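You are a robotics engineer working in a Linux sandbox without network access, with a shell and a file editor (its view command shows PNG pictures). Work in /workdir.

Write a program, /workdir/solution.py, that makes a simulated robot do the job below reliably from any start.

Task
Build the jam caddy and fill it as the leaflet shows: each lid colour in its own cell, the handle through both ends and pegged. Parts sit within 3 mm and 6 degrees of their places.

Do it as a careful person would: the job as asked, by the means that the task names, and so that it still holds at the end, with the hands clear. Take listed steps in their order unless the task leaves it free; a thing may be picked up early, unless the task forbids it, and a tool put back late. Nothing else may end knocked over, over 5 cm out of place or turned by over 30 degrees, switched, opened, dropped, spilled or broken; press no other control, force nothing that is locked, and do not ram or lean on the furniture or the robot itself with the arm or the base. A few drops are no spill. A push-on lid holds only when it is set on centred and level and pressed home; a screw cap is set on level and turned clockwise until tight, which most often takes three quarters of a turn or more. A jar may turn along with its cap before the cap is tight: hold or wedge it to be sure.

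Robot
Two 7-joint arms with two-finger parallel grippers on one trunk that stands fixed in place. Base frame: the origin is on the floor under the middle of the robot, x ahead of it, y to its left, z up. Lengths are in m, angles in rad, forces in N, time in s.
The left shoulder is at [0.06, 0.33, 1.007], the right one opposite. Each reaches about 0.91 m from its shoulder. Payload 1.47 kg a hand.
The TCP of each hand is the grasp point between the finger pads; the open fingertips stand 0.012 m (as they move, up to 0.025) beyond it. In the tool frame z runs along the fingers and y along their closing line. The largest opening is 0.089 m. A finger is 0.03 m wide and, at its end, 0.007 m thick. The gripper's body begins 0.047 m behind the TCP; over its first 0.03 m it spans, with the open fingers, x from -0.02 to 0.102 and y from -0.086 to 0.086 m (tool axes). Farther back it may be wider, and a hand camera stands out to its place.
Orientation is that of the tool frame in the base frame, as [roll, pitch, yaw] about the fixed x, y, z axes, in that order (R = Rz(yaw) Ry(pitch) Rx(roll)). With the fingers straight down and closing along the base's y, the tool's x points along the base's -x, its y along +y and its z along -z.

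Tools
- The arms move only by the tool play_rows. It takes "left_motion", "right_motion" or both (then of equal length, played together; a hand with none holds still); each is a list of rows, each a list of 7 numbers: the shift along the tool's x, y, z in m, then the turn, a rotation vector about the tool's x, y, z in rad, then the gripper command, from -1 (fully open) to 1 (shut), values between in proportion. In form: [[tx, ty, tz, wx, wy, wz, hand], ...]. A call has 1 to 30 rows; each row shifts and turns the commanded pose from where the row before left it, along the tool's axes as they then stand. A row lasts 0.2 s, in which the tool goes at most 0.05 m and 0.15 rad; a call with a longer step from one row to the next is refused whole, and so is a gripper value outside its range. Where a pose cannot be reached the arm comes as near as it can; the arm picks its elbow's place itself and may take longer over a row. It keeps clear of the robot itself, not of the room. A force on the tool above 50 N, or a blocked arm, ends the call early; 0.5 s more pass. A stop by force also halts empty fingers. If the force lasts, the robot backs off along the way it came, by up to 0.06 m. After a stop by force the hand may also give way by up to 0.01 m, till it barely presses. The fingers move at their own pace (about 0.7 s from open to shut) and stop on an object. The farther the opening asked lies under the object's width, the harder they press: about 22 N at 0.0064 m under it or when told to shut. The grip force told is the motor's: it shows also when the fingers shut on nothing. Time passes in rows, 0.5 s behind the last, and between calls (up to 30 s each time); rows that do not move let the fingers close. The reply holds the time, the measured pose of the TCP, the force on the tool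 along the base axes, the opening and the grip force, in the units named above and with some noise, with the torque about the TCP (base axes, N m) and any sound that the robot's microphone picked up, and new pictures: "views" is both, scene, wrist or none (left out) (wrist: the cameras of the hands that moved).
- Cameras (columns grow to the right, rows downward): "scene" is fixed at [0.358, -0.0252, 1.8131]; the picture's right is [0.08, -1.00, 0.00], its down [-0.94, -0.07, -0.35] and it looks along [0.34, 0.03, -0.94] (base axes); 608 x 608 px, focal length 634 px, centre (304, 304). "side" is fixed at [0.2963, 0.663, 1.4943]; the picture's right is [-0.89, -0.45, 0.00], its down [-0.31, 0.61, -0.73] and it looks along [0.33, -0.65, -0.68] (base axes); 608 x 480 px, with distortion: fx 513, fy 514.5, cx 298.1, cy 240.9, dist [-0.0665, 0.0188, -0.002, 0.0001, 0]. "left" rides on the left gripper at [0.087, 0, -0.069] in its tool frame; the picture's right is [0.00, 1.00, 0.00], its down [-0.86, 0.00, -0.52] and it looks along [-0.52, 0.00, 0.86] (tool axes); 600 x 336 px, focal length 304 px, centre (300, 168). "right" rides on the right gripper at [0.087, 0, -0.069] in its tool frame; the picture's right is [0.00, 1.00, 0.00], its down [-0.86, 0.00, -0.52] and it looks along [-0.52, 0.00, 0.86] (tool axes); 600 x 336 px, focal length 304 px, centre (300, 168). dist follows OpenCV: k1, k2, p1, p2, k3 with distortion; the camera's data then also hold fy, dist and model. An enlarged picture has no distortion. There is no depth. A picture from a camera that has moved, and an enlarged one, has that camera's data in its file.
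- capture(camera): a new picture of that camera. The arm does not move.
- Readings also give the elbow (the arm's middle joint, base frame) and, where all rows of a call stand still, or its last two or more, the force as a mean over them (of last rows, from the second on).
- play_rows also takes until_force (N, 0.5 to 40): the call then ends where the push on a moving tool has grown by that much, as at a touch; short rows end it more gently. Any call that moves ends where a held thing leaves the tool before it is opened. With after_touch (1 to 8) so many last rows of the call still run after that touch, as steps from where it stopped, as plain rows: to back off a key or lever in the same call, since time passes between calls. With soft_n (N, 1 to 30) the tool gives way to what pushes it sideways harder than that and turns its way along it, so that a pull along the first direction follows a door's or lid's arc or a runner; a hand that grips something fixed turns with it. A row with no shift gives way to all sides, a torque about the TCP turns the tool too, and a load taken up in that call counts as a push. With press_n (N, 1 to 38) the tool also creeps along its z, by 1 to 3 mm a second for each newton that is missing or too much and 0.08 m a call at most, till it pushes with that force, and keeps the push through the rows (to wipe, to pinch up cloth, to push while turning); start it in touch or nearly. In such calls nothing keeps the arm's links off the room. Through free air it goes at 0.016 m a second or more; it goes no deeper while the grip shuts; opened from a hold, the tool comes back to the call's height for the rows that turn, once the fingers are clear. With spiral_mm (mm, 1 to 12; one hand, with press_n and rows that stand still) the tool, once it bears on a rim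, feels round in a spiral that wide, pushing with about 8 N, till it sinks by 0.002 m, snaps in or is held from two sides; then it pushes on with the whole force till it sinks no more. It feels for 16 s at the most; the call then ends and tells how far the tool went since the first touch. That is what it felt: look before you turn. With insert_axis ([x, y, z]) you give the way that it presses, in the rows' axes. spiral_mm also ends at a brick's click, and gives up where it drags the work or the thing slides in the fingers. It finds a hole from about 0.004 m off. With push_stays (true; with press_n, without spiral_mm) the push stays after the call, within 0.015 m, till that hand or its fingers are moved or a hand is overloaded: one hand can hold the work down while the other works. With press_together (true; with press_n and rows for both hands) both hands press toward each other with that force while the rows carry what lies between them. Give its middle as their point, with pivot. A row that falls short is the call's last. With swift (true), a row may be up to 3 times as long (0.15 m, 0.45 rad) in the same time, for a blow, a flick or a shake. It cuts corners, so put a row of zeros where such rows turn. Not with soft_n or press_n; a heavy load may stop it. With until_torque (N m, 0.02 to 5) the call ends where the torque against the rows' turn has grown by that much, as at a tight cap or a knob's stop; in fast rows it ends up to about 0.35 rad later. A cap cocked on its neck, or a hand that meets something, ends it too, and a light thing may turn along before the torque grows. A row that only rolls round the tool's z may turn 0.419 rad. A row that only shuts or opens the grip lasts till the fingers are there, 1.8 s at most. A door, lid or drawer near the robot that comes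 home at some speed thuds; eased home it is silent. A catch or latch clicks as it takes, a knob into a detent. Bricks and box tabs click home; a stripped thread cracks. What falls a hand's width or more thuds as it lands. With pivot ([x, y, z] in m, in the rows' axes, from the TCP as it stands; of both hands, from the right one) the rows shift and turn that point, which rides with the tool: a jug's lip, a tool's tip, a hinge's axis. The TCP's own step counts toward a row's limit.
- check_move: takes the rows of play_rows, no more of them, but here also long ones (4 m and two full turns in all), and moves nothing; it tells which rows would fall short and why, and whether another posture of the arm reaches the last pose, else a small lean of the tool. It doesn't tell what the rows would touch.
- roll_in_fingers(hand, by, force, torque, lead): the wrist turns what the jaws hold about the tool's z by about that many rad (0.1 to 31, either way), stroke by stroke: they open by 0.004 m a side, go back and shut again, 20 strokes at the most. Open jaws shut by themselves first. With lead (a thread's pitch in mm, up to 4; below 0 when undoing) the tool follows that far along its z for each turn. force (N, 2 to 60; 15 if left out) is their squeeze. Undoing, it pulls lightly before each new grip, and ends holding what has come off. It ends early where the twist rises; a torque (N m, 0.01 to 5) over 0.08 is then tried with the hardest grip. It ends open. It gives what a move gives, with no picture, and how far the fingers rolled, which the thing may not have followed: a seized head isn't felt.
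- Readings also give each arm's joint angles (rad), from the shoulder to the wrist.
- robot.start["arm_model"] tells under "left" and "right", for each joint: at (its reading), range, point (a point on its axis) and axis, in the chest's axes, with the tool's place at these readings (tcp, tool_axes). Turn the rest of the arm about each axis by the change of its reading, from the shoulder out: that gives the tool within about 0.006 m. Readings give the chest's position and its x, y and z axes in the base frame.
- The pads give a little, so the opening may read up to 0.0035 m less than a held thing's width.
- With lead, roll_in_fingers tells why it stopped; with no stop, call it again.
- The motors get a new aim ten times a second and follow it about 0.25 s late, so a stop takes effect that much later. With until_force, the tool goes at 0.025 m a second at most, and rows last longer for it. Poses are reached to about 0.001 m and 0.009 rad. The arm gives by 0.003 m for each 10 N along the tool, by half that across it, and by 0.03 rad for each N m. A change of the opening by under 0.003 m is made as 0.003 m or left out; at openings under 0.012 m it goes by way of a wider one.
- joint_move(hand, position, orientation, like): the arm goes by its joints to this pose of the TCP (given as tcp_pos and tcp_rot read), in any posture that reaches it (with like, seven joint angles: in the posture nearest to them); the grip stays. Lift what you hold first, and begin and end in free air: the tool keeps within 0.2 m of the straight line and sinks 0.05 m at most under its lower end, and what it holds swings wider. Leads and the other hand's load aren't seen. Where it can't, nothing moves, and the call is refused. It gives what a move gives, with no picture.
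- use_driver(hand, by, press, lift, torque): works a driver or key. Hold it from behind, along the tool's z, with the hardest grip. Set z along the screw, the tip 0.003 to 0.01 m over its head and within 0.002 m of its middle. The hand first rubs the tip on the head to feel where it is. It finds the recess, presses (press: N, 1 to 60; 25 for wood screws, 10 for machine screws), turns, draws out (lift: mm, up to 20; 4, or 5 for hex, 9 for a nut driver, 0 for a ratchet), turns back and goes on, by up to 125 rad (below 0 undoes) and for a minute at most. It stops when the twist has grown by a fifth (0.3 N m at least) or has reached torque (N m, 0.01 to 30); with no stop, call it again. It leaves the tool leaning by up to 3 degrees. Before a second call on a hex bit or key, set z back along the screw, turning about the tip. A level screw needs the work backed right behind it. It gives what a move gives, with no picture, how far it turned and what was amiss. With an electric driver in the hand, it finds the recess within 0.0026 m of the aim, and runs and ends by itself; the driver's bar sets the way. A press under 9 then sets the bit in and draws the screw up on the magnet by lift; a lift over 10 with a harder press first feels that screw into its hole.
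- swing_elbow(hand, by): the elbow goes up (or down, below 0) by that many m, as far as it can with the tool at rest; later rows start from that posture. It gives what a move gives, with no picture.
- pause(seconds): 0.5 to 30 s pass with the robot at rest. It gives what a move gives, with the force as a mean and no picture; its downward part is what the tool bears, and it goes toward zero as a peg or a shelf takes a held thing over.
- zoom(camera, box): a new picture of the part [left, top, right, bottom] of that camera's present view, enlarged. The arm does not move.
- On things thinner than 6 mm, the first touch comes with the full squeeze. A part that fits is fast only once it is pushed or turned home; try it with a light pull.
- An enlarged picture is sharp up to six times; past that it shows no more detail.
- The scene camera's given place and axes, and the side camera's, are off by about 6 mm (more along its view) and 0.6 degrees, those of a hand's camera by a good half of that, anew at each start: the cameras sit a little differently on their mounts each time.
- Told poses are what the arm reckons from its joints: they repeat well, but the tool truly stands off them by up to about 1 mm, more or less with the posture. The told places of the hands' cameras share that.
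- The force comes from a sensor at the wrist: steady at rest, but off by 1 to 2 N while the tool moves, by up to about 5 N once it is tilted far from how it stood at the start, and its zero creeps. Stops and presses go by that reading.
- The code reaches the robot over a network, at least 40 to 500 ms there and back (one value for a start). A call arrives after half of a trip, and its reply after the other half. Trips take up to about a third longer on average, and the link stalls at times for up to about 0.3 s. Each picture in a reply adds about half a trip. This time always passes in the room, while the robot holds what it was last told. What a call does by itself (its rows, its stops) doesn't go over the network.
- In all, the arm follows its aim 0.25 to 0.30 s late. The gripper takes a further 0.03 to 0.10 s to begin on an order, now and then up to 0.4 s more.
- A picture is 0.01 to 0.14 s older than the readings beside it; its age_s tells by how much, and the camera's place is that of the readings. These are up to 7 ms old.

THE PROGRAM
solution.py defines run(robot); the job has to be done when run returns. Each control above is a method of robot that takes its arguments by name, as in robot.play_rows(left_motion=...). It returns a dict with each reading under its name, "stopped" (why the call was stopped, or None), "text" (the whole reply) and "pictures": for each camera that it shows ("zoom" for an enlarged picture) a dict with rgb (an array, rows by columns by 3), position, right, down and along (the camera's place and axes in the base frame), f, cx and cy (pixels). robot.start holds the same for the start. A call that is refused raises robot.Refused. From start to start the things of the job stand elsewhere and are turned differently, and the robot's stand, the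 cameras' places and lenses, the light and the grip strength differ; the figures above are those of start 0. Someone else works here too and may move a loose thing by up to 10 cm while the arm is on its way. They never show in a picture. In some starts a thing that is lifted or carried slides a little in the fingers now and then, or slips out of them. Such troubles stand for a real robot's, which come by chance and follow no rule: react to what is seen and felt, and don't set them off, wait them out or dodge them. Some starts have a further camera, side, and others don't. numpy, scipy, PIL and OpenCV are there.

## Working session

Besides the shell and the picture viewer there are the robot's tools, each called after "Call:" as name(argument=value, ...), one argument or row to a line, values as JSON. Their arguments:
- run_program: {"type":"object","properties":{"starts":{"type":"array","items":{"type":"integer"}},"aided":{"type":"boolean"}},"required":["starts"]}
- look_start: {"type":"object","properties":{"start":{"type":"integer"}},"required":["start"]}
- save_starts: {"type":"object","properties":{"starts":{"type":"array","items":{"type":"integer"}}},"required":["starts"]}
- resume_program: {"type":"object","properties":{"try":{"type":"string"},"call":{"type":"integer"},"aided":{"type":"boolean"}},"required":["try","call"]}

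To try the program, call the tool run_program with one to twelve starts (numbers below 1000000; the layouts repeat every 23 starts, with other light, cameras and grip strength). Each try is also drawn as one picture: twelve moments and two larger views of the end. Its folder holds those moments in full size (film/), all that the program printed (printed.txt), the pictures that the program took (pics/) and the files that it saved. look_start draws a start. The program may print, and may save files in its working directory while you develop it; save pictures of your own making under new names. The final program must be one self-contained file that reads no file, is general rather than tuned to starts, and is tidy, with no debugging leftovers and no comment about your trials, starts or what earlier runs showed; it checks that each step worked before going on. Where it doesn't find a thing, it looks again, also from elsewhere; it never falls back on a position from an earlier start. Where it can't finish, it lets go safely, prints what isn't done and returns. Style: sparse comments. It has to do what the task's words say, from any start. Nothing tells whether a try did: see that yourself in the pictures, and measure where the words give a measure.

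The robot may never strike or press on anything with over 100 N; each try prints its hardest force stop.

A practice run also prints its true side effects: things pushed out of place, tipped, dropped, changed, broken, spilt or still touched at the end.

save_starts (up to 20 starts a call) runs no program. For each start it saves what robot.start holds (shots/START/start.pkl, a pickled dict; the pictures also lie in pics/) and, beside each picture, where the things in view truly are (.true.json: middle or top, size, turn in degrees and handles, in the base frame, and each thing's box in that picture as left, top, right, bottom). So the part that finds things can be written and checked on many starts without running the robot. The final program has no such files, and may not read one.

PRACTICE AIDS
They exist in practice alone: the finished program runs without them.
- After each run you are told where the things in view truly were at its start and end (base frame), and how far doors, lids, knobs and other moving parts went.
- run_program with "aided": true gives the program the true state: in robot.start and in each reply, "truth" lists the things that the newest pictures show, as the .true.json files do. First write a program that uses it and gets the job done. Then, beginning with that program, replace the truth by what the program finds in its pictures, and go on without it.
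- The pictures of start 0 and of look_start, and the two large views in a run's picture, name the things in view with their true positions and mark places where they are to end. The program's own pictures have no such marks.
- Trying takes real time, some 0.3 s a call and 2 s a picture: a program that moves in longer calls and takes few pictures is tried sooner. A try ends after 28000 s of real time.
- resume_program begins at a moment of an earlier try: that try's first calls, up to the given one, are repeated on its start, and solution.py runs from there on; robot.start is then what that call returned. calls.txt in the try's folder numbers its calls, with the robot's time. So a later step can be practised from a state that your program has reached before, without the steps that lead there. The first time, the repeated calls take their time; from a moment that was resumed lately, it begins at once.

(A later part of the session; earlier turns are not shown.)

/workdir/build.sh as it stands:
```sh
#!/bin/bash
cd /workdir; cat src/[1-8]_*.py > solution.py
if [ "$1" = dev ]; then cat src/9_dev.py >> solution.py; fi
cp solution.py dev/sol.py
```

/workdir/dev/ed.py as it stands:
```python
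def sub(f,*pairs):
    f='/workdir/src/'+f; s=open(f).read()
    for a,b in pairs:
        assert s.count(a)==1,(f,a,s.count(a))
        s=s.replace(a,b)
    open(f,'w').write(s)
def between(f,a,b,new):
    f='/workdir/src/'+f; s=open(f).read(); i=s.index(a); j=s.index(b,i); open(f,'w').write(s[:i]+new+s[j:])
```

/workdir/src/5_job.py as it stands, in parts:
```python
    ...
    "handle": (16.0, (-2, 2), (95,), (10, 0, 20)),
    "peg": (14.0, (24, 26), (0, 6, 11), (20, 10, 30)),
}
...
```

```bash
cd /workdir && sed -n 274,492p src/5_job.py
```

```text
                for y in span(260, 260)]

    def circle(self, hand, point, sides=4):
        """Pictures of a point from several sides."""
        views = []
        for yaw, lean, distance in ((90, 42, 270), (100, 0, 230), (180, 20, 200), (255, 10, 230))[:sides]:
            T = tool(yaw * hand.sign, lean)
            T = shift(*(point - apply(T @ HAND_CAMERA, (0, 0, distance)))) @ T
            T = self.above(hand, T)
            while gap(hand_at(OPEN), T, SURROUNDINGS, self.board.pose) < 25:
                T = shift(*(10 * unit(np.array([550, 0]) - T[:2, 3]))) @ T
            if hand.wrist_bend(T) > 12:
                self.travel(hand, T)
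                views.append(self.rig.look(hand.side))
        return views

    def survey(self):
        """Find the board and the frame with the scene camera."""
        for hand in self.hands[::-1]:
            self.park(hand)
        self.rig.mounts["scene"].pose = np.eye(4)
        self.board = Thing("board", shift(790, 0, BOARD_Z), "cream")
        _, self.board.pose = match(self.rig.look("scene"), self.board, [], [self.board.pose], 150, span(8, 1), 3.0)[0]
        self.frame = Thing("frame", self.board.pose, "wood")
        self.world = [self.board, self.frame]
        search(self.thirds(), self.frame, self.world)

    def find_parts(self):
        things, views = [Thing(kind, self.frame.pose, colour) for kind, colour in PARTS], self.thirds()
        for thing in things:
            if search(views, thing, self.world):
                self.world.append(thing)
        for thing in things:
            if thing not in self.world:
                self.locate(thing)
        self.racks = {t: Thing("holder", t.pose, shape=HOLDERS[t.kind]) for t in things if t.kind in HOLDERS}
        self.world += self.racks.values()
        self.earlier = views
        return sorted(things, key=lambda thing: thing.pose[0, 3])

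    def read_leaflet(self):
        leaflet = apply(self.board.pose, box(50, 250, -250, 200, 0, 150))
        plan = read_plan(self.rig.look("scene", leaflet), self.board.pose)
        for y in (-100, 0):
            if not plan:
                eye, target = apply(self.board.pose, [(-110, y, 300), (110, y, 60)])
                self.travel(self.right, self.right.within_reach(camera_at(eye, target, 290)))
                plan = read_plan(self.rig.look("right"), self.board.pose)
        if not plan:
            raise Trouble("the leaflet cannot be read")
        return plan

    def calibrate(self, hand, sides):
        """Find how the hand's camera sits, from views of the frame."""
        views = self.circle(hand, self.frame.pose[:3, 3] + 60 * UP, sides)
        self.park(hand)
        if not (views and register(views, self.frame, self.world)):
            raise Trouble("the frame does not match its pictures")

    def calibrate_scene(self):
        """Find how the scene camera sits, and correct what it showed of the board."""
        frame, mount = self.frame, self.rig.mounts["scene"]
        view = self.rig.look("scene", apply(frame.pose, 1.3 * frame.shape.corners))
        error = shift(*(frame.pose - scan([view], frame, self.world, span(45, 1.5), span(45, 1.5), 0, 0, 0, 0))[:3, 3])
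        mount.pose, self.board.pose = inv(view.told) @ error @ view.pose, error @ self.board.pose
        if fit([view], [frame], self.world, {mount: SCENE_MOUNT}, COARSE)[frame][0] < 0.6:
            raise Trouble("the frame does not match its picture")

    def check_frame(self):
        """Find the frame again, and bring it back if it has been moved and its ends are free."""
        frame = self.frame
        view = self.rig.look("scene", apply(frame.pose, box(-180, 180, -210, 210, 0, PEAK)))
        for reach, angle in ((12, 4), (110, 30)):
            start = scan([view], frame, self.world, span(reach, 2), span(reach, 2), 0, 0, 0, span(angle, 1.5))
            if settle([view], frame, self.world, [(frame.pose, FINE), (start, COARSE)], ON_BOARD)[0] > 0.55:
                if all(thing.kind != "handle" for thing in self.done):
                    self.draw_frame_near(20)
                return
        raise Trouble("the frame is not to be seen")

    def lookouts(self, last):
        """Pictures to search, each with an earlier one if there is any: the scene camera's, then the hands'."""
        yield zip(self.thirds(), self.earlier)
        points = apply(self.board.pose, [(-110, y, 0) for y in (-330, -140, 140, 330)])
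        for point in sorted(points, key=lambda point: norm(point - last)):
            hand = self.nearest_hand(point)
            views = self.circle(hand, point, 2)
            self.park(hand)
            yield [(view, None) for view in views]

    def locate(self, thing):
        """Search for a thing that has fallen or was not seen, however it lies."""
        last, tried = thing.pose, []
        for pictures in self.lookouts(last[:3, 3]):
            found = [stray for view, before in pictures for stray in strays(view, thing, self.world, before)]
            for _, point, view, pixels in sorted(found, key=lambda stray: -stray[0])[:4]:
                if all(norm(point - other) > 30 for other in tried):
                    tried.append(point)
                    hand = self.nearest_hand(point)
                    views = self.circle(hand, point) + [view]
                    self.park(hand)
                    if recognise(views, thing, self.world, pixels):
                        return self.world.append(thing)
        thing.pose = last
        raise Trouble(f"the {thing.name} is not to be found")

    def inspect(self, hand, thing):
        """Measure the frame and a thing held over it or set in it, with three cameras."""
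        points = np.vstack([apply(self.place(t), t.shape.corners) for t in (thing, self.frame)])
        views = [self.rig.look(hand.side, None if hand.load else points),
                 self.rig.look(self.other(hand).side, points), self.rig.look("scene", points)]
        free = {self.frame: (2, 2, 0.3, 0, 0, 1.5)}
        if thing.base is not self.frame:
            free[thing.base] = (0.5, 1, 0.5, 0.3, 1, 0.3) if thing.kind == "peg" else (0.5, 0.5, 0.1, 0, 0.5, 0.3)
        free[thing] = IN_HAND if thing is hand.load else IN_CADDY
        for t, spread in free.items():
            starts = [(scan(views, t, self.world, *PLAY[t.kind]), FINE)] if t.kind in PLAY else [(t.pose, COARSE)]
            if t is hand.load:
                starts = [(t.pose, COARSE), (scan(views, t, self.world, *SLIDES), FINE)]
            settle(views, t, self.world, [(t.pose, FINE), *starts], spread)
        tally = fit(views, list(free), self.world, free | dict(zip(views, (OWN_VIEW, FAR_VIEW, FAR_VIEW))))
        if tally[self.frame][0] < 0.5:
            raise Trouble("the frame is not where it was")
        if tally[thing][0] < 0.45:
            raise Trouble(f"the {thing.name} is not where it should be")

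    # ------------------------------------------------------------ taking

    def approach(self, hand, thing, width, T, play, loosely=False):
        """Look at a loose thing from above and from near by, and pinch it. T is the tool for where it was last seen."""
        planned = thing.pose
        posts = [hand.within_reach(withdrawn(T, distance)) for distance in range(75, 176, 20)]
        self.travel(hand, next((S for S in posts if self.clearance(hand_at(hand.opening), S) > 10), posts[-1]))
        view = self.rig.look(hand.side)
        if not (sight(view, thing, self.world, 30) or sight(view, thing, self.world, 130)):
            if thing is not self.frame:
                self.lose(thing)
            raise Trouble(f"the {thing.name} is not to be seen")
        if thing.kind in ROUND:
            thing.pose = shift(*(thing.pose - planned)[:3, 3]) @ planned
        if apart(thing.shape, planned, thing.pose) > 20:
            return False
        rack = self.racks.pop(thing, None)
        if rack and norm((rack.pose - thing.pose)[:3, 3]) < 20:
            rack.pose = thing.pose
        T, seen = thing.pose @ inv(planned) @ T, thing.pose
        hand.grip(width + play)
        hand.move(withdrawn(T, 35), guard=None if self.roomy(hand, withdrawn(T, 35)) else 6)
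        if not sight(self.rig.look(hand.side), thing, self.world):
            hand.move(hand.within_reach(withdrawn(T, 75)))
            if not sight(self.rig.look(hand.side), thing, self.world):
                return False
        hand.move(T, guard=6)
        if norm((hand.pose - T)[:3, 3]) < 3.5 and hand.pinch(width, loosely):
            thing.pose = seen
            return True
        hand.move(hand.within_reach(withdrawn(hand.aim, 50)), stride=15)
        return False

    def draw_frame_near(self, tolerance=13):
        """Slide the frame to the near edge of the board, where both hands reach all of it."""
        frame, goal = self.frame, shift(*apply(self.board.pose, WORKPLACE))
        for _ in range(6):
            frame.pose = frame.pose @ turn(z=180 * round(heading(frame.pose) / 180))
            if apart(frame.shape, frame.pose, goal) < tolerance:
                return
            _, hand, H = cheapest((-min(40, hand.spare_reach(frame.pose @ H)), hand, H)
                                  for lean in (20, 30, 40, 50) for hand in self.hands if not hand.load
                                  for H in [shift(0, 89.3 * hand.sign, PEAK) @ tool(180, lean)])
            self.park(self.other(hand))
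            if self.approach(hand, frame, 7.9, frame.pose @ H, play=37):
                end = shift(*goal[:2, 3], frame.pose[2, 3])
                hand.move(*(T @ inv(frame.pose) @ hand.aim for T in (shift(0.7 * (frame.pose - end)[0, 3]) @ end, end)),
                          stride=12)
                frame.pose = end
                hand.grip(30)
                hand.move(raised(hand.aim, 70))
                hand.grip(OPEN)
                sight(self.rig.look(hand.side), frame, self.world, 30)
        raise Trouble("the frame cannot be brought within reach")

    def take(self, thing):
        """Pick a loose thing up; one that lies awkwardly is first moved to a free spot. Returns the hand."""
        for _ in range(3):
            choice = self.choose(thing) if thing.misses < 4 else None
            hand, width, T, held = choice or self.choose_anyhow(thing)
            if self.on_own_side(hand, T):
                self.watch(self.other(hand), thing)
            else:
                self.park(self.other(hand))
            if self.approach(hand, thing, width, T, 16 if choice else 12, loosely=not choice):
                hand.hold(thing, held)
                if not hand.move(raised(hand.aim, 25), stride=8, guard=12):
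                    self.release(hand, None)
                    break
                hand.move(hand.within_reach(raised(hand.aim, 50)), stride=20)
                thing.misses = 0
                if choice:
                    return hand
                self.set_down(hand)
                self.locate(thing)
            else:
                thing.misses += 1
        self.lose(thing)
        raise Trouble(f"the fingers do not get hold of the {thing.name}")

    def hand_over(self, giver, thing, M, width, H):
        """Pass the held thing to the other hand, which takes it from a better side. Returns that hand."""
        taker = self.other(giver)
        self.park(taker)
        self.travel(giver, M @ inv(thing.pose))
        taker.grip(width + 16)
        self.travel(taker, M @ H @ shift(z=-90))
        views = [self.rig.look(hand.side) for hand in self.hands]
        views.append(self.rig.look("scene", apply(M, thing.shape.corners)))
        seen = scan(views, thing, self.world, span(6, 1.5), span(12, 1.5), span(6, 1.5), 0, 0, 0)
        settle(views, thing, self.world, [(thing.pose, COARSE), (seen, FINE)], 6 * (2,))
        T = self.place(thing) @ H
        taker.move(T @ shift(z=-45))
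```

```bash
cd /workdir && cat src/3_arm.py; cat dev/t60.py; cat dev/lg.sh dev/lp.sh dev/tr.sh; ls runs | tail -30
```

```text
# ---------------------------------------------------------------- the robot

UPPER_ARM, FOREARM, WRIST_BACK, WRIST_SIDE = 297.7, 351.2, 247.0, 76.0


class Trouble(Exception):
    """A step that could not be finished."""


def tool(yaw, lean=0.0):
    """Fingers down. At yaw 90 the camera is on the right, at 180 on the far side; leaning raises it."""
    return turn(z=yaw) @ POINT_DOWN @ turn(y=lean)


def raised(T, height):
    return shift(z=height) @ T


def withdrawn(T, distance):
    """The tool drawn back as straight up as its pads allow."""
    way = UP - T[2, 1] * T[:3, 1]
    return shift(*(distance * way / norm(way))) @ T


def camera_at(eye, target, yaw):
    """The tool's pose that points its camera from the eye at the target."""
    along = unit(target - eye)
    right = turn(z=yaw)[:3, 1]
    right = unit(right - along * (right @ along))
    T = shift(*eye)
    T[:3, :3] = np.c_[right, np.cross(along, right), along]
    return T @ inv(HAND_CAMERA)


def steps_between(A, B, stride):
    """Poses from A to B; the hand turns by way of yaw 180, where the wrist has room."""
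    a, b = heading(A) % 360, heading(B) % 360
    RA, RB = turn(z=-a) @ shift(*-A[:3, 3]) @ A, turn(z=-b) @ shift(*-B[:3, 3]) @ B
    angle = abs(b - a) + norm(untwist(inv(RA) @ RB)[3:])
    count = max(1, int(np.ceil(max(norm(B[:3, 3] - A[:3, 3]) / stride, angle / 7.5))))
    return [shift(*(A[:3, 3] + t * (B[:3, 3] - A[:3, 3]))) @ turn(z=a + t * (b - a)) @ blend(RA, RB, t)
            for t in np.arange(1, count + 1) / count]


class Hand:
    def __init__(self, rig, side, start):
        self.rig, self.side, self.sign = rig, side, 1 if side == "left" else -1
        self.shoulder = (np.array(start["chest position"]) + start["arm_model"][side]["point"][1]) * 1000
        self.command, self.load, self.width = -1.0, None, 0.0
        self.read(start)
        self.aim = self.pose

    def read(self, reply):
        if f"{self.side}_tcp_pos" in reply:
            self.pose = shift(*np.array(reply[f"{self.side}_tcp_pos"]) * 1000)
            self.pose[:3, :3] = Rotation.from_euler("xyz", reply[f"{self.side}_tcp_rot"]).as_matrix()
            self.opening = reply[f"{self.side}_width"] * 1000
            self.force = np.array(reply.get(f"{self.side}_mean force", reply[f"{self.side}_ft_force"]))
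            self.joints = np.array(reply[f"{self.side}_joint angles"])
            self.elbow = np.array(reply[f"{self.side}_elbow"]) * 1000

    def wrist(self, T):
        """From the shoulder to the end of the forearm."""
        back = apply(T, (0, 0, -WRIST_BACK)) - self.shoulder
        return back - WRIST_SIDE * unit(back - T[:3, 2] * (back @ T[:3, 2]))

    def spare_reach(self, T):
        return UPPER_ARM + FOREARM - norm(self.wrist(T))

    def wrist_bend(self, T):
        """The angle from the forearm to the tool, with the elbow on top. Near 0 the arm flails."""
        wrist = self.wrist(T)
        length = norm(wrist)
        corner = np.arccos(np.clip((length ** 2 + FOREARM ** 2 - UPPER_ARM ** 2) / (2 * length * FOREARM), -1, 1))
        pitch = np.arcsin(wrist[2] / length) - corner - 0.22
        return np.degrees(np.arccos(np.r_[np.cos(pitch) * unit(wrist[:2]), np.sin(pitch)] @ T[:3, 2]))

    def bearing(self, T):
        x, y, _ = apply(T, (0, 0, -WRIST_BACK)) - self.shoulder
        return np.degrees(np.arctan2(y, x))

    def wrist_turn(self, T):
        return heading(T) % 360 - 180 - self.bearing(T)

    def within_reach(self, T):
        while self.spare_reach(T) < 15:
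            T = shift(*(5 * unit(self.shoulder[:2] - T[:2, 3]))) @ T
        return T

    def play(self, steps, guard=None):
        """Play rows. Tells whether they ended at a touch."""
        rows = [[*map(float, s[:3] / 1000), *map(float, np.radians(s[3:])), self.command] for s in steps]
        options = {f"{self.side}_motion": rows} | ({"until_force": guard} if guard else {})
        stopped = self.rig.call("play_rows", **options)["stopped"] or ""
        if self.load and ("left the tool" in stopped or self.opening < self.width / 2):
            self.aim, thing, self.load = self.pose, self.load, None
            raise Trouble(f"the {thing.name} has slipped from the fingers")
        if "blocked" in stopped or (stopped and not guard and "left the tool" not in stopped):
            self.aim = self.pose
            raise Trouble(f"the {self.side} arm has met something")
        return bool(stopped)

    def move(self, *poses, stride=40.0, guard=None, rest=0):
        """Go through the poses, stopping at a push of guard newtons. Tells whether the hand got there."""
        path = [self.aim]
        for T in poses:
            path += steps_between(path[-1], T, stride)
        steps = [untwist(inv(A) @ B) for A, B in zip(path, path[1:])] + rest * [np.zeros(6)]
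        stopped = any(self.play(steps[i:i + 30], guard) for i in range(0, len(steps), 30))
        passed = [blend(A, B, t) for A, B in zip(path, path[1:]) for t in np.linspace(0, 1, 41)] if stopped else path[-1:]
        aim = min(passed, key=lambda T: norm(untwist(inv(T) @ self.pose)))
        miss = untwist(inv(aim) @ self.pose)
        on_track = norm(miss[:3]) < 3.5 and norm(miss[3:]) < 1.5
        self.aim = aim if on_track else self.pose
        return on_track and not stopped

    def step(self, by, **options):
        return self.move(shift(*by) @ self.aim, **options)

    def trim(self, T, point, way):
        """Bring a point of the tool as near to its place, across way, as the arm's steps of a millimetre allow."""
        for _ in range(2):
            angles = untwist(T @ inv(self.pose))[3:]
            angles[np.abs(angles) < 0.33] = 0
            swing = turn(*angles)
            off = apply(T, point) - self.pose[:3, 3] - apply(swing, self.pose[:3, :3] @ point)
            off = np.where(np.abs(off) < 0.6 + np.abs(way), 0, np.round(off))
            if not (off.any() or angles.any()):
                break
            self.move(shift(*(self.aim[:3, 3] + off)) @ swing @ shift(*-self.aim[:3, 3]) @ self.aim, guard=5)

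    def feel(self):
        self.play(np.zeros((3, 6)))
        return self.force

    def grip(self, opening):
        self.command = float(np.clip(1 - 2 * opening / OPEN, -1, 1))
        self.play(np.zeros((1, 6)))

    def pinch(self, width, loosely=False):
        """Shut the fingers. Tells whether something of that width is between them; if not, they open again."""
        before = self.opening
        self.grip(0)
        least, most = (2.5, width + 6) if loosely else (max(width - 3.5, width / 2), width + 2)
        if least < self.opening < most:
            return True
        self.grip(before)
        return False

    def hold(self, thing, pose):
        thing.parent, thing.pose, self.load, self.width = self.side, pose, thing, self.opening

    def tuck(self):
        """Raise an elbow that has drifted outward."""
        outward = self.sign * unit(np.cross(UP, self.wrist(self.pose)))
        if (self.elbow - self.shoulder) @ outward > 50:
            self.rig.call("swing_elbow", hand=self.side, by=0.1)

    def repose(self, T):
        """Go to T by the joints, ending with the elbow on top."""
        turns = np.radians([-self.bearing(T), self.wrist_turn(T)]) * self.sign
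        try:
            self.rig.call("joint_move", hand=self.side, position=(T[:3, 3] / 1000).tolist(),
                          orientation=Rotation.from_matrix(T[:3, :3]).as_euler("xyz").tolist(),
                          like=[float(turns[0]), 0.0, 0.0, 1.8, 0.0, 1.3, float(turns[1])])
        except Trouble:
            return False
        self.aim = self.pose
        return norm(self.pose[:3, 3] - T[:3, 3]) < 10


class Rig:
    def __init__(self, robot):
        self.robot = robot
        self.hands = {side: Hand(self, side, robot.start) for side in ("left", "right")}
        self.mounts = {camera: Mount() for camera in ("scene", "left", "right")}
        self.lenses = {camera: View(camera, robot.start["pictures"][camera], mount, {})
                       for camera, mount in self.mounts.items()}

    def call(self, name, **arguments):
        try:
            reply = getattr(self.robot, name)(**arguments)
        except self.robot.Refused as refusal:
            raise Trouble(f"a call was refused ({refusal})") from refusal
        for hand in self.hands.values():
            hand.read(reply)
        return reply

    def look(self, camera, points=None, most=4.0):
        """A new picture, enlarged onto the points if any are given."""
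        lens = self.lenses[camera]
        size = lens.size
        if points is not None:
            if camera in self.hands:
                lens.told = self.hands[camera].pose @ HAND_CAMERA
            uv = lens.project(points)[0].clip(0, lens.size)
            low, high = uv.min(0), uv.max(0)
            size = lens.size * np.clip(((high - low + 16) / lens.size).max(), 1 / most, 1)
        if size[0] < 0.9 * lens.size[0]:
            corner = ((low + high - size) / 2).clip(0, lens.size - size)
            reply = self.call("zoom", camera=camera, box=[int(round(v)) for v in (*corner, *(corner + size))])
            picture = reply["pictures"]["zoom"]
        else:
            picture = self.call("capture", camera=camera)["pictures"][camera]
        view = View(camera, picture, lens.mount, {s: (h.pose, h.opening) for s, h in self.hands.items()}, lens.cream)
        lens.cream = view.cream
        return view


from tools import *
for run,f in (('020_start69',46),('020_start57',46),('020_start71',47),('020_start61',44)):
    job,V,U,W=job_from(f'/workdir/runs/{run}/fit0{f}.pkl')
    bar=[t for t in W if t.kind=='handle'][0]; pegs=sorted([t for t in W if t.kind=='peg'],key=lambda t:t.pose[0,3])
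    bar.pose=shift(z=HOLE_Z-8); bar.parent=job.frame
    for dy in (0,-77-job.frame.pose[1,3]+0):
      for t in W:
        if t.parent is None: t.pose=shift(dy and 15,dy)@t.pose
      for s,p in zip((1,-1),pegs):
        p.base,p.goal=bar,shift(0,s*PEG_Y,16-PEG_SHAFT)
        if p.parent is not None: continue
        hand,w,T,held=Job.choose(job,p); c,g,E=job.ending(hand,p,w,inv(held)); o=job.other(hand); P=job.post(o,p)
        print('@',run[-2:],job.frame.pose[:2,3].round(),s,hand.side,'pick',round(heading(T)),round(hand.spare_reach(T)),'end',p4(E),round(c,2),'sp',round(hand.spare_reach(E)),'held',held[:3,3].round(),'post',round(job.strain(o,P,OPEN),1),'room',round(min(gap(hand_at(OPEN),raised(E,z),hand_at(OPEN),P) for z in (0,50,110))))
#!/bin/bash
# lg.sh RUN FROM_PATTERN [N lines]: compact log
grep -A${3:-60} -m1 -E "$2" /workdir/runs/$1/log.txt | sed -E 's/ +/ /g; s/play_ //; s/ sp[-0-9]+ j7 [-0-9.]+ ey[-0-9]+//; s/\[ /[/g; s/ \]/]/g; s/stopped in row [0-9]+ \((left|right) hand\)/STOP/; s/: the force on the tool changed.*//' | cut -c1-200
#!/bin/bash
# lp.sh RUN PATTERN N : very compact log
/workdir/dev/lg.sh $1 "$2" 900 | grep -v -E "${4:-XXXX}|^ ?(choose|seat|line_up|release|ease )" | sed -E 's/frame [0-9.]+\/[0-9.]+ d\[[^]]*\]//; s/(\/[0-9]+)\.[0-9]+/\1/g; s/ nudge.*//; s/ held.*//; s/ \[call.*//; s/h(-?[0-9]+)\.[0-9]+/h\1/; s/(t[0-9]+)\.[0-9]\)/\1)/; s/(\.[0-9])[0-9]/\1/g' | cut -c1-130 | head -$3
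#!/bin/bash
# tr.sh RUN [from-pattern] [N]: story of the recoveries
grep -A100000 -m1 -E "${2:-DROP}" /workdir/runs/$1/log.txt | grep -E "DROP|TROUBLE|found|carve|truth|hand_over|GAVEUP|=>|   ->| sight.*False|^take_end|set_down" | sed -E 's/ +/ /g; s/\[ /[/g; s/ \]/]/g; s/ held.*//; s/\[call.*//' | cut -c1-150 | head -${3:-40}
019_start47
019_start48
019_start49
019_start50
019_start51
019_start52
019_start53
019_start54
020_start55
020_start56
020_start57
020_start58
020_start59
020_start60
020_start61
020_start62
020_start63
020_start69
020_start70
020_start71
021_start72
021_start73
021_start74
021_start75
021_start76
021_start77
021_start78
021_start79
021_start80
021_start81
```

```bash
cd /workdir && cat src/4_world.py; cat src/9_dev.py | head -180 | cut -c1-170 | grep -n -E "options|again|skip|def " | head -50
```

```text
# ---------------------------------------------------------------- what stands where

PARTS = ([("handle", "wood")] + [("jar", colour) for colour in LIDS]
         + 2 * [("slat", "paint")] + 2 * [("short divider", "pine")] + [("long divider", "pine")]
         + 2 * [("peg", "pink")])
RESTING = {"handle": 10.0, "peg": 1.0}
TABLE_EDGE, LEAFLET_FOOT = -320, 110
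# How far a pose may be off, for the fits.
ON_BOARD, IN_CADDY, IN_HAND = (6, 6, 0.5, 0, 0, 3), (1.5, 1.5, 2, 1, 1, 1), (0.4, 3, 3, 3, 0.5, 0.3)
OWN_VIEW, FAR_VIEW = (0.3, 0.3, 0.3, 0.04, 0.04, 0.04), (1, 1, 1, 0.1, 0.1, 0.1)
HAND_MOUNT, SCENE_MOUNT = (3, 3, 3, 0.4, 0.4, 0.4), (6, 6, 10, 0.6, 0.6, 0.6)


def bare(view, thing, world):
    """The pixels that show the near part of the board, with nothing known on it but the thing."""
    taken = [(o.shape, view.place(o)) for o in world if o is not thing and o.kind not in ("board", "holder")]
    known = ~(view.cover(taken, 2) | view.cover(view.hand_shapes(), 5))
    for board in (o for o in world if o.kind == "board" and o is not thing):
        where = apply(inv(board.pose), view.ground(view.grid * view.size, BOARD_Z))
        near_part = (where[..., 0] > -252) & (where[..., 0] < 62) & (np.abs(where[..., 1]) < 455)
        known &= cv2.resize(near_part.astype(np.float32), view.rgb.shape[1::-1]) > 0.5
    return known


def match(view, thing, world, guesses, reach, turns, cell):
    """The score and pose of each place near the guesses at which the thing's colour shows."""
    known, like, shape = bare(view, thing, world), view.colour(thing.colour), MARKS.get(thing.kind, thing.shape)
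    turns = (0,) if thing.kind in ROUND else turns
    return [peak for guess in guesses for peak in spot(view, shape, like, known, guess, reach, turns, cell)]


def sight(view, thing, world, reach=0):
    """Fix a loose thing's pose from one picture, if it shows within reach of where it was. Returns how well it shows."""
    before = thing.pose
    standing = tilt(before) < 0.5 and before[2, 3] < BOARD_Z + 11
    starts = [(before, COARSE[2:])]
    if reach and standing:
        turns, cell = (span(6, 2), 1.0) if reach < 50 else (span(90, 5), 2.0)
        _, seen = match(view, thing, world, [before], reach, turns, cell)[0]
        if thing.kind == "frame":
            wide, turns = span(reach + 15, 1 + reach / 60), span(reach / 4, 1 + reach / 60)
            starts.append((scan([view], thing, world, wide, wide, 0, 0, 0, turns), COARSE[2:]))
        for thing.pose in (before, seen):
            turns = 0 if thing.kind in ROUND else span(4, 1)
            starts.append((scan([view], thing, world, span(10, 1), span(18, 1.5), 0, 0, 0, turns), FINE))
        starts.append((seen, COARSE))
    share, tint = settle([view], thing, world, starts, ON_BOARD if standing else 6 * (0.7,))
    coloured = thing.kind == "frame" or tint > (0.1 if share > 0.8 else 0.25)
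    if coloured and share > (0.62 - 0.17 * tint if reach and standing else 0.45):
        return share
    thing.pose = before
    return 0.0


def register(views, frame, world):
    """Fit the mount of a hand's camera and the frame to that camera's pictures. Tells whether they match."""
    mount, start, results = views[0].mount, raised(frame.pose, BOARD_Z - frame.pose[2, 3]), []
    free = {frame: (6, 6, 0.2, 0, 0, 3), mount: HAND_MOUNT}
    for depth in span(14, 7):
        mount.pose, frame.pose = shift(z=depth), start
        frame.pose = scan(views[:1], frame, world, span(40, 2), span(40, 2), 0, 0, 0, span(3, 1.5))
        for count in range(len(views)):
            share, _ = fit(views[:count + 1], [frame], world, free, (10, 8) * (count > 0) + COARSE)[frame]
        results.append((share, mount.pose, frame.pose))
    _, mount.pose, frame.pose = max(results, key=lambda result: result[0])
    return fit(views, [frame], world, free | {view: OWN_VIEW for view in views})[frame][0] > 0.65


def sunk(view, thing, world):
    """How deep the thing would reach into any other."""
    others = [o for o in world if o is not thing and o.kind != "holder"]
    return -min(gap(thing.shape, thing.pose, o.shape, view.place(o)) for o in others)


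def search(views, thing, world):
    """Look for a standing thing all over the board, by its colour and then its edges. Tells whether it shows."""
    tiles = [world[0].pose @ shift(x, y, RESTING.get(thing.kind, 0)) for x in (-190, -50) for y in range(-420, 421, 140)]
    owners = [min(views, key=lambda view: norm(view.project(T[:3, 3])[0] - view.size / 2)) for T in tiles]
    results, tried = [], []
    for turns in ((0,), span(90, 10)):
        found = [(score, pose, view) for view in views for score, pose in
                 match(view, thing, world, [T for T, owner in zip(tiles, owners) if owner is view], 80, turns, 2.0)]
        found.sort(key=lambda peak: -peak[0])
        for score, pose, view in found[:14]:
            if score >= found[0][0] / 2 and all(apart(thing.shape, pose, other) > 8 for other in tried):
                tried.append(pose)
                thing.pose = pose
                results.append((sight(view, thing, world, 15) * (sunk(view, thing, world) < 5), thing.pose))
                if results[-1][0] > 0.8:
                    return True
        share, thing.pose = max(results, key=lambda result: result[0])
        if share > (0.5 if thing.kind in (*ROUND, "frame") else 0.66):
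            return True
    return False


def changed(view, before):
    """How much each pixel differs from an earlier picture of the same view, by more than a shadow would."""
    now, then = (np.log(cv2.GaussianBlur(v.rgb.astype(np.float32), (0, 0), 1.5) + 12) for v in (view, before))
    d = now - then - np.median(now - then, axis=(0, 1))
    return np.max([np.ptp(d, axis=2) / 0.22, d.mean(2) / 0.3, d.mean(2) / -1.2], axis=0).clip(0, 1)


def strays(view, thing, world, before=None):
    """Patches of the thing's colour that nothing known explains: area, place, picture and pixels of each."""
    odd = bare(view, thing, world).astype(np.float32)
    if before:
        new = changed(view, before) * ~view.cover(view.hand_shapes(), 8)
        for other in (o for o in world if o.parent):
            new *= 1 - view.cover([(other.shape, view.place(other))], 3) * (view.colour(other.colour) > 0.2)
        odd = np.maximum(odd, new)
    found, least = [], 0.06 * np.sort(np.ptp(MARKS.get(thing.kind, thing.shape).corners, axis=0))[1:].prod()
    for centre, _, pixels in blobs(cv2.GaussianBlur(view.colour(thing.colour) * odd, (0, 0), 1.5), 12):
        point = view.ground(centre, BOARD_Z + 20)
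        area = len(pixels) * (view.project(point)[1] / view.f) ** 2
        if area > least and TABLE_EDGE < apply(inv(world[0].pose), point)[0] < LEAFLET_FOOT:
            found.append((area, point, view, pixels))
    return found


def placings(views, thing, pixels):
    """Poses of the thing's coloured part, unrolled, that lie behind these pixels of the last picture."""
    centre, heights = pixels.mean(0), BOARD_Z + np.arange(-6, 150, 3 if thing.kind in ROUND else 6)
    if thing.kind in ROUND:
        poses, line = [shift(*views[-1].ground(centre, z)) for z in heights], span(3, 3)
    else:
        way = np.linalg.svd(pixels - centre, full_matrices=False)[2][0]
        ends = centre + np.outer(np.percentile((pixels - centre) @ way, (1, 99)), way)
        poses, length = [], np.ptp(thing.shape.corners[:, 1])
        for levels in itertools.product(heights, heights):
            a, b = map(views[-1].ground, ends, levels)
            x, y, z = unit(b - a)
            if norm(b - a) < length + 20:
                poses += [shift(*(a + b) / 2) @ turn(z=np.degrees(np.arctan2(-x, y))) @ turn(x=np.degrees(np.arcsin(z)))
                          @ shift(y=s * (length - norm(b - a)) / 2) for s in (-1, 0, 1)]
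        line = span(length / 2 - 5, 8)
    if not poses:
        return np.zeros((0, 4, 4))
    poses, votes, seen = np.array(poses), 0, 1
    for view in views:
        uv = view.project(apply(poses, np.outer(line, (0, 1, 0))))[0]
        known = view.inside(uv) * (1 - sample(view.cover(view.hand_shapes(), 4).astype(np.float32), uv))
        votes, seen = votes + (known * sample(view.colour(thing.colour), uv)).sum(1), seen + known.sum(1)
    return poses[votes / seen > max(0.3, 0.8 * (votes / seen).max())]


def neck(views, pose):
    """How plainly the pale neck of a lying jar shows between lid and jam."""
    crest = 23 * unit(pose[2, :3] * (1, 1, 0)) + np.outer((37, 51, 42, 44, 46), UP)
    lines = np.array([apply(pose @ turn(z=a), crest) for a in span(40, 20)])
    pale = np.vstack([sample(view.tones.min(2), view.project(lines)[0]) for view in views])
    return np.median(pale[:, 2:].max(1) - pale[:, :2].max(1))


def recognise(views, thing, world, pixels):
    """Fit the thing, in any attitude, to a patch of its colour in the last picture. Tells whether it matches."""
    shape, mark, results = thing.shape, MARKS.get(thing.kind, thing.shape), []

    def judge(pose):
        thing.pose = raised(pose, max(0.0, BOARD_Z - apply(pose, shape.corners)[:, 2].min()))
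        thing.pose = scan(views, thing, world, span(10, 2), span(15, 2.5), span(12, 2), 0, 0, 0)
        share, weight = fit(views, [thing], world, {thing: (10, 10, 10, 15, 15, 15)}, COARSE)[thing]
        tint = tinted(views, thing, world)
        explained = views[-1].cover([(shape, thing.pose)], 4)[pixels[:, 1], pixels[:, 0]].mean()
        depth = sunk(views[0], thing, world)
        worth = (share - 0.35) * weight * (0.5 + tint) * (0.5 + explained) * np.clip(1.5 - depth / 4, 0.1, 1)
        results.append((worth, share > 0.5 and tint > 0.4 and explained > 0.5 and depth < 4, thing.pose))

    poses = placings(views, thing, pixels)
    if not len(poses):
        return False
    if thing.kind in ROUND:
        attitudes = [np.eye(4), turn(x=180)] + [turn(z=a) @ turn(x=b) for a in range(0, 360, 30) for b in (45, 90)]
    else:
        attitudes = [turn(y=a) for a in range(0, 180, 15)]
    for T in attitudes:
        rolled = poses @ T @ shift(*-mark.middle)
        thing.pose = rolled[len(rolled) // 2]
        judge(plainest(views, thing, world, rolled))
    flip = about(shape.middle, turn(y=180))
    twins = {"peg": about(mark.middle, turn(x=180)), "handle": about(shape.middle, turn(y=90))}
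    for _, _, pose in sorted(results, key=lambda result: -result[0])[:3]:
        judge(pose @ twins.get(thing.kind, flip))
    _, matches, pose = max(results, key=lambda result: result[0])
    if thing.kind == "jar" and 45 < tilt(pose) < 135:
        pose = max(pose, pose @ flip, key=lambda T: neck(views, T))
    elif thing.kind in ("jar", "slat", "handle"):
        pose = min(pose, pose @ flip, key=tilt)
    clear = apply(pose, shape.corners)[:, 2].min() - BOARD_Z
    thing.pose = raised(pose, -clear if -4 < clear < 5.5 else 0)
    return matches
5:np.set_printoptions(precision=2, suppress=True, linewidth=200)
9:def log(*a): print(*a, file=LOG)
10:def p4(T): return f"({T[0,3]:.1f},{T[1,3]:.1f},{T[2,3]:.1f} h{heading(T):.2f} t{tilt(T):.1f})"
12:def call(self, name, **k):
23:def look(self, *a, **k):
26:def strip(v):
28:def dump(name, views, world, **more):
34:def fit(views, used, world, free, reaches=FINE):
44:def settle(views, thing, world, starts, spread):
52:def sight(view, thing, world, reach=0):
57:def search(views, thing, world):
61:def register(views, frame, world):
69:def recognise(views, thing, world, pixels):
78:def traced(name):
80:    def g(self, *a, **k):
92:def tinit(self, *a): log("TROUBLE", *a); Exception.__init__(self, *a)
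95:def insist(self, step, *a):
106:def init(self, robot):
112:    if os.path.exists("/workdir/dev/options.json") and not sys.modules.get("tools"):
113:        PLAN.update(json.load(open("/workdir/dev/options.json"))); log("OPTIONS", PLAN)
116:def play(self, steps, guard=None):
131:def call2(self, name, **k):
137:def insist2(self, step, *a):
140:        if i in PLAN.get("skip", []) or (a[0].base is not self.frame and a[0].base not in self.done): return log("SKIP", a[0].name)
149:def run2(self):
157:def find2(self):
164:def review2(self, peg):
166:    if peg is self.parts[-1] and PLAN.get("again", 0) > 0:
167:        PLAN["again"] -= 1
172:            def again(p):
176:            self.insist(again, p)
```

```bash
cd /workdir && cd dev && python - <<'E'
from ed import *
sub('5_job.py',('"peg": (14.0, (24, 26), (0, 6, 11), (20, 10, 30)),','"peg": (14.0, (24, 26), (0, 6, 11), (20, 10, 15)),'))
E
cd .. && ./build.sh dev && cd dev && timeout 500 python t60.py 2>&1 | grep '^@' | cut -c1-190
```

```text
@ 69 [627.   1.] 1 left pick 105 202 end (614.0,110.6,888.2 h150.41 t160.0) 0.4 sp 200 held [-4. -0. 54.] post 0.9 room 30
@ 69 [627.   1.] -1 left pick 120 157 end (609.2,-95.6,890.2 h165.41 t160.0) 0.01 sp 96 held [-0. -0. 58.] post 0.0 room 26
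@ 69 [642. -77.] 1 left pick 105 171 end (629.0,32.2,888.2 h150.41 t160.0) 0.17 sp 155 held [-4. -0. 54.] post 0.3 room 30
@ 69 [642. -77.] -1 left pick 120 126 end (626.2,-169.4,890.2 h150.41 t160.0) 0.39 sp 41 held [-0. -0. 58.] post 0.0 room 30
@ 57 [612. -14.] 1 left pick 103 210 end (595.4,96.2,888.3 h150.58 t165.0) 0.15 sp 191 held [ 3. -0. 55.] post 0.8 room 30
@ 57 [612. -14.] -1 left pick 118 172 end (593.8,-111.5,890.9 h165.58 t160.0) 0.01 sp 96 held [-0. -0. 58.] post 0.0 room 26
@ 57 [627. -77.] 1 left pick 103 187 end (613.0,32.1,888.9 h150.58 t160.0) 0.16 sp 169 held [-4. -0. 54.] post 0.4 room 30
@ 57 [627. -77.] -1 left pick 118 142 end (608.8,-174.1,890.9 h165.58 t160.0) 0.04 sp 42 held [-0. -0. 58.] post 0.0 room 26
@ 71 [605.  68.] 1 left pick 107 241 end (588.8,178.2,888.6 h150.68 t165.0) 0.15 sp 222 held [ 3. -0. 55.] post 1.5 room 30
@ 71 [605.  68.] -1 left pick 107 178 end (587.5,-29.5,891.2 h165.68 t160.0) 0.01 sp 153 held [-0. -0. 58.] post 0.1 room 26
@ 71 [620. -77.] 1 left pick 92 183 end (606.3,32.1,889.2 h150.68 t160.0) 0.18 sp 174 held [-4. -0. 54.] post 0.4 room 30
@ 71 [620. -77.] -1 left pick 107 142 end (602.5,-174.2,891.2 h165.68 t160.0) 0.01 sp 47 held [-0. -0. 58.] post 0.0 room 26
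@ 61 [611.  13.] 1 left pick 104 208 end (595.2,123.2,887.3 h150.36 t165.0) 0.15 sp 201 held [ 3. -0. 55.] post 1.0 room 30
@ 61 [611.  13.] -1 left pick 119 169 end (592.8,-84.5,889.9 h165.36 t160.0) 0.01 sp 115 held [-0. -0. 58.] post 0.0 room 26
@ 61 [626. -77.] 1 left pick 104 183 end (612.8,32.2,887.9 h150.36 t160.0) 0.17 sp 169 held [-4. -0. 54.] post 0.4 room 30
@ 61 [626. -77.] -1 left pick 119 138 end (607.8,-174.1,889.9 h165.36 t160.0) 0.02 sp 44 held [-0. -0. 58.] post 0.0 room 26
```

```bash
cd /workdir && grep -n '"peg": (14' src/5_job.py; sed -n 100,178p src/9_dev.py | cut -c1-200; for s in 74 78 80; do echo == $s; grep -n -E "TROUBLE|GAVEUP" runs/021_start$s/log.txt | cut -c1-140; done
```

```text
10:    "peg": (14.0, (24, 26), (0, 6, 11), (20, 10, 15)),


# ---- injected drops (recovery practice)
import os, json, glob
PLAN = {}
_init = Job.__init__
def init(self, robot):
    _init(self, robot); N["job"] = self; N["truth0"] = robot.start.get("truth")
    if os.path.exists("/workdir/dev/drops.json") and not sys.modules.get("tools"):
        D = json.load(open("/workdir/dev/drops.json")); key = np.round(robot.start["left_tcp_pos"], 3)
        n = min(D["keys"], key=lambda k: norm(np.array(D["keys"][k]) - np.r_[robot.start["left_tcp_pos"], robot.start["right_tcp_pos"]]))
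        PLAN.update(D["plans"].get(n, {})); log("PLAN", n, PLAN)
    if os.path.exists("/workdir/dev/options.json") and not sys.modules.get("tools"):
        PLAN.update(json.load(open("/workdir/dev/options.json"))); log("OPTIONS", PLAN)
Job.__init__ = init
_play = Hand.play
def play(self, steps, guard=None):
    job = N["job"]; t = self.load
    i = str(job.parts.index(t)) if t in job.parts else None
    if i in PLAN.get("drop", {}) and not guard and np.abs(steps).max() > 0:
        left = PLAN["drop"][i]
        if left >= len(steps): PLAN["drop"][i] = left - len(steps)
        else:
            del PLAN["drop"][i]; wide = float(np.clip(1 - 2 * (self.opening + 10) / OPEN, -1, 1))
            rows = [[*map(float, s[:3] / 1000), *map(float, np.radians(s[3:])), self.command if k < left else wide] for k, s in enumerate(list(steps[:left + 2]) + [np.zeros(6)])]
            self.rig.call("play_rows", **{f"{self.side}_motion": rows[-30:]}); self.command = wide
            self.aim, self.load = self.pose, None
            log("DROP", t.name, p4(job.place(t))); raise Trouble(f"the {t.name} has slipped from the fingers")
    return _play(self, steps, guard)
Hand.play = play
_call2 = Rig.call
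def call2(self, name, **k):
    r = _call2(self, name, **k)
    if r.get("truth"): N["truth"] = r["truth"]
    return r
Rig.call = call2
_insist2 = Job.insist
def insist2(self, step, *a):
    if a and PLAN:
        i = self.parts.index(a[0])
        if i in PLAN.get("skip", []) or (a[0].base is not self.frame and a[0].base not in self.done): return log("SKIP", a[0].name)
        try: return _insist2(self, step, *a)
        except Exception as e:
            log("GAVEUP", a[0].name, e)
            try: self.finish()
            except Exception as e: log("finish failed", e)
    else: return _insist2(self, step, *a)
Job.insist = insist2
_run = Job.run
def run2(self):
    if os.path.exists("/workdir/dev/prepare_only"):
        try: self.insist(self.prepare)
        except Exception as e: print("FAILED", e); log(traceback.format_exc()[-900:])
        return
    return _run(self)
Job.run = run2
_find = Job.find_parts
def find2(self):
    r = _find(self)
    T = N.get("truth0") or []; T = T.get("things", T) if isinstance(T, dict) else T
    log("PARTS board", p4(self.board.pose), "frame", p4(self.frame.pose), [(t["name"], t.get("centre")) for t in T if "caddy" in t["name"] or "frame" in t["name"]][:1], " ".join(f"{t.name[:3]}({t.pose
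    return r
Job.find_parts = find2
_review = Job.review
def review2(self, peg):
    _review(self, peg)
    if peg is self.parts[-1] and PLAN.get("again", 0) > 0:
        PLAN["again"] -= 1
        for p in self.parts[-2:]:
            T = N.get("truth") or []; T = T.get("things", T) if isinstance(T, dict) else T
            log("AGAIN", [(t["name"], t.get("centre")) for t in T if t["name"][:3] in ("peg", "han", "cad")])
            self.done.remove(p); self.attach(p, None)
            def again(p):
                if p in self.world and p.parent is None and self.misfit(p)[0] < IN_PLACE: 
                    hand = self.take(p); self.park(hand)
                self.set_in(p)
            self.insist(again, p)
        for p in self.parts[-2:]: self.insist(self.review, p)
Job.review = review2
== 74
271:TROUBLE the peg is not to be seen
312:TROUBLE the peg is not to be found
346:TROUBLE the peg is not to be found
380:TROUBLE the peg is not to be found
414:TROUBLE the peg is not to be found
448:TROUBLE the peg is not to be found
469:GAVEUP peg the peg is not to be found
571:TROUBLE the fingers do not get hold of the peg
639:TROUBLE the fingers do not get hold of the peg
677:TROUBLE the peg is not to be found
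704:TROUBLE the peg is not to be seen
746:TROUBLE the peg is not to be found
807:TROUBLE the fingers do not get hold of the peg
832:GAVEUP peg the fingers do not get hold of the peg
== 78
196:TROUBLE the peg has slipped from the fingers
233:TROUBLE the left arm has met something
302:TROUBLE the peg does not sit in its place
346:TROUBLE the peg is not to be seen
387:TROUBLE the peg is not to be found
424:TROUBLE the peg is not to be seen
445:GAVEUP peg the peg is not to be seen
503:TROUBLE the peg is not to be found
538:TROUBLE the peg is not to be found
573:TROUBLE the peg is not to be found
600:TROUBLE the peg is not to be seen
645:TROUBLE the peg is not to be seen
678:TROUBLE the peg is not to be seen
701:GAVEUP peg the peg is not to be seen
== 80
273:TROUBLE the peg is not to be seen
315:TROUBLE the peg is not to be found
349:TROUBLE the peg is not to be found
383:TROUBLE the peg is not to be found
417:TROUBLE the peg is not to be found
443:TROUBLE the peg is not to be seen
466:GAVEUP peg the peg is not to be seen
521:TROUBLE the peg is not to be found
548:TROUBLE the peg is not to be seen
590:TROUBLE the peg is not to be found
625:TROUBLE the peg is not to be found
660:TROUBLE the peg is not to be found
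695:TROUBLE the peg is not to be found
721:GAVEUP peg the peg is not to be found
```

```bash
cd /workdir && cat dev/tools.py | cut -c1-200; cat dev/show.py dev/pegv.py | cut -c1-200
```

```text
import sys,pickle; sys.path.insert(0,'/workdir/dev')
from sol import *
np.set_printoptions(precision=2,suppress=True,linewidth=170)
def hands_of(st):
    out={}
    for h in ('left','right'):
        T=shift(*np.array(st[h+'_tcp_pos'])*1000); T[:3,:3]=Rotation.from_euler('xyz',st[h+'_tcp_rot']).as_matrix()
        out[h]=(T,st[h+'_width']*1000)
    return out
def load(f,mounts):
    p=pickle.load(open(f,'rb')); return View(p['cam'],p,mounts[p['cam']],hands_of(p['state']))
def overlay(v,used,world,hand=False):
    im=v.rgb.copy()
    if hand:
        for s,T in v.hand_shapes():
            for o in v.outlines(s,T): cv2.polylines(im,[o.astype(np.int32)],True,(0,255,255),1)
    for t in used:
        k,X,uv,n,sc,w=v.edges(t,world)
        if len(k)==0: continue
        off,c=v.nearest_edge(uv,n,np.maximum(.7*sc,1.5))
        for a,o,cc,s in zip(uv,off,c,sc):
            cv2.circle(im,(int(a[0]*16),int(a[1]*16)),10,(0,255,0) if abs(o/s)<max(.4,.6/s) and cc>.05 else (255,0,255),-1,cv2.LINE_AA,4)
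    return im
def mosaic(ims,cols,out='/tmp/v.png'):
    h=max(i.shape[0] for i in ims); w=max(i.shape[1] for i in ims)
    ims=[cv2.copyMakeBorder(i,0,h-i.shape[0],0,w-i.shape[1],0) for i in ims]
    while len(ims)%cols: ims.append(ims[0]*0)
    cv2.imwrite(out,np.vstack([np.hstack(ims[i:i+cols]) for i in range(0,len(ims),cols)])[...,::-1])
def restore(f):
    d=pickle.load(open(f,'rb')); mounts={}; views=[]
    for s in d['views']:
        m=mounts.setdefault(s['camera'],Mount()); m.pose=s['mount']; T=s['told']
        p=dict(rgb=cv2.imdecode(s['rgb'],1),position=T[:3,3]/1000,right=T[:3,0],down=T[:3,1],along=T[:3,2],f=s['f'],cx=s['centre'][0]+.5,cy=s['centre'][1]+.5)
        v=View(s['camera'],p,m,s['hands'],s['cream']); v.nudge=s['nudge']; views.append(v)
    W=[Thing(k,p,c,HOLDERS[h[0]] if h else None,par) for k,p,c,par,h in d['world']]
    for t in W:
        if isinstance(t.parent,int): t.parent=W[t.parent]
    used=[W[i] for i in d.get('used',[])]
    free={(W[k] if a=='thing' else views[k] if a=='view' else mounts[k]):s for (a,k),s in d.get('free',[])}
    return views,used,W,free,d.get('reaches')
class FakeRobot:
    def __init__(s,n): s.start=pickle.load(open(f'/workdir/shots/{n}/start.pkl','rb'))
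def job_from(f,start=0):
    V,U,W,free,re=restore(f); job=Job(FakeRobot(start)); job.world=W
    job.frame=[t for t in W if t.kind=='frame'][0]; job.board=W[0]
    for h,(T,o) in V[0].hands.items(): H=job.rig.hands[h]; H.pose=H.aim=T; H.opening=o
    return job,V,U,W
from tools import *
import glob
run=sys.argv[1]; ims=[]; z=float(sys.argv[2])
for n in sys.argv[3:]:
    f=f'/workdir/runs/{run}/'+(f'fit{int(n):03d}.pkl' if n.isdigit() else f'sight{int(n[1:]):03d}.pkl')
    V,U,W,free,re=restore(f)
    if re: print(n,[(t.name,round(a,2),b) for t,(a,b) in fit(V,U,W,free,re).items()])
    for v in V:
        im=cv2.resize(v.rgb,None,fx=z,fy=z,interpolation=cv2.INTER_CUBIC)
        for t in U:
            k,X,uv,nn,sc,w=v.edges(t,W)
            if len(k)==0: continue
            off,c=v.nearest_edge(uv,nn,np.maximum(.7*sc,1.5))
            for a,o,cc,s in zip((uv+.5)*z-.5,off,c,sc):
                cv2.circle(im,(int(a[0]*16),int(a[1]*16)),10,(0,255,0) if abs(o/s)<max(.4,.6/s) and cc>.05 else (255,0,255),-1,cv2.LINE_AA,4)
        cv2.putText(im,n+v.camera[0],(3,15),0,.55,(255,255,0),2); ims.append(im)
mosaic(ims,2 if z>1.2 else 3 if z>.8 else 4)
from tools import *
run=sys.argv[1]; ims=[]; S=330
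for n in sys.argv[2:]:
    V,U,W,free,re=restore(f'/workdir/runs/{run}/fit{int(n):03d}.pkl')
    print(n,[(t.name,round(a,2),round(b)) for t,(a,b) in fit(V,U,W,free,re).items()])
    peg=[t for t in U if t.kind=='peg'][0]; fr=[t for t in U if t.kind=='frame'][0]
    for t in U: 
        if t is not fr: T=inv(fr.pose)@V[0].place(t); print('   ',t.name,T[:3,3].round(1),round(tilt(T),1))
    for v in V:
        c,d=v.project(apply(v.place(peg),(0,0,18))); z=S/(75*v.f/d)
        M=np.array([[z,0,S/2-z*c[0]],[0,z,S/2-z*c[1]]])
        im=cv2.warpAffine(v.rgb,M,(S,S),flags=cv2.INTER_CUBIC)
        for t in U:
            k,X,uv,nn,sc,w=v.edges(t,W)
            if len(k)==0: continue
            off,cc=v.nearest_edge(uv,nn,np.maximum(.7*sc,1.5))
            for a,o,q,s in zip(uv*z+M[:,2],off,cc,sc):
                cv2.circle(im,(int(a[0]*16),int(a[1]*16)),16,(0,255,0) if abs(o/s)<max(.4,.6/s) and q>.05 else (255,0,255),-1,cv2.LINE_AA,4)
        cv2.putText(im,n+v.camera[0],(3,15),0,.55,(255,255,0),2); ims.append(im)
mosaic(ims,3 if len(ims)<10 else 6 if len(ims)>12 else 3)
```

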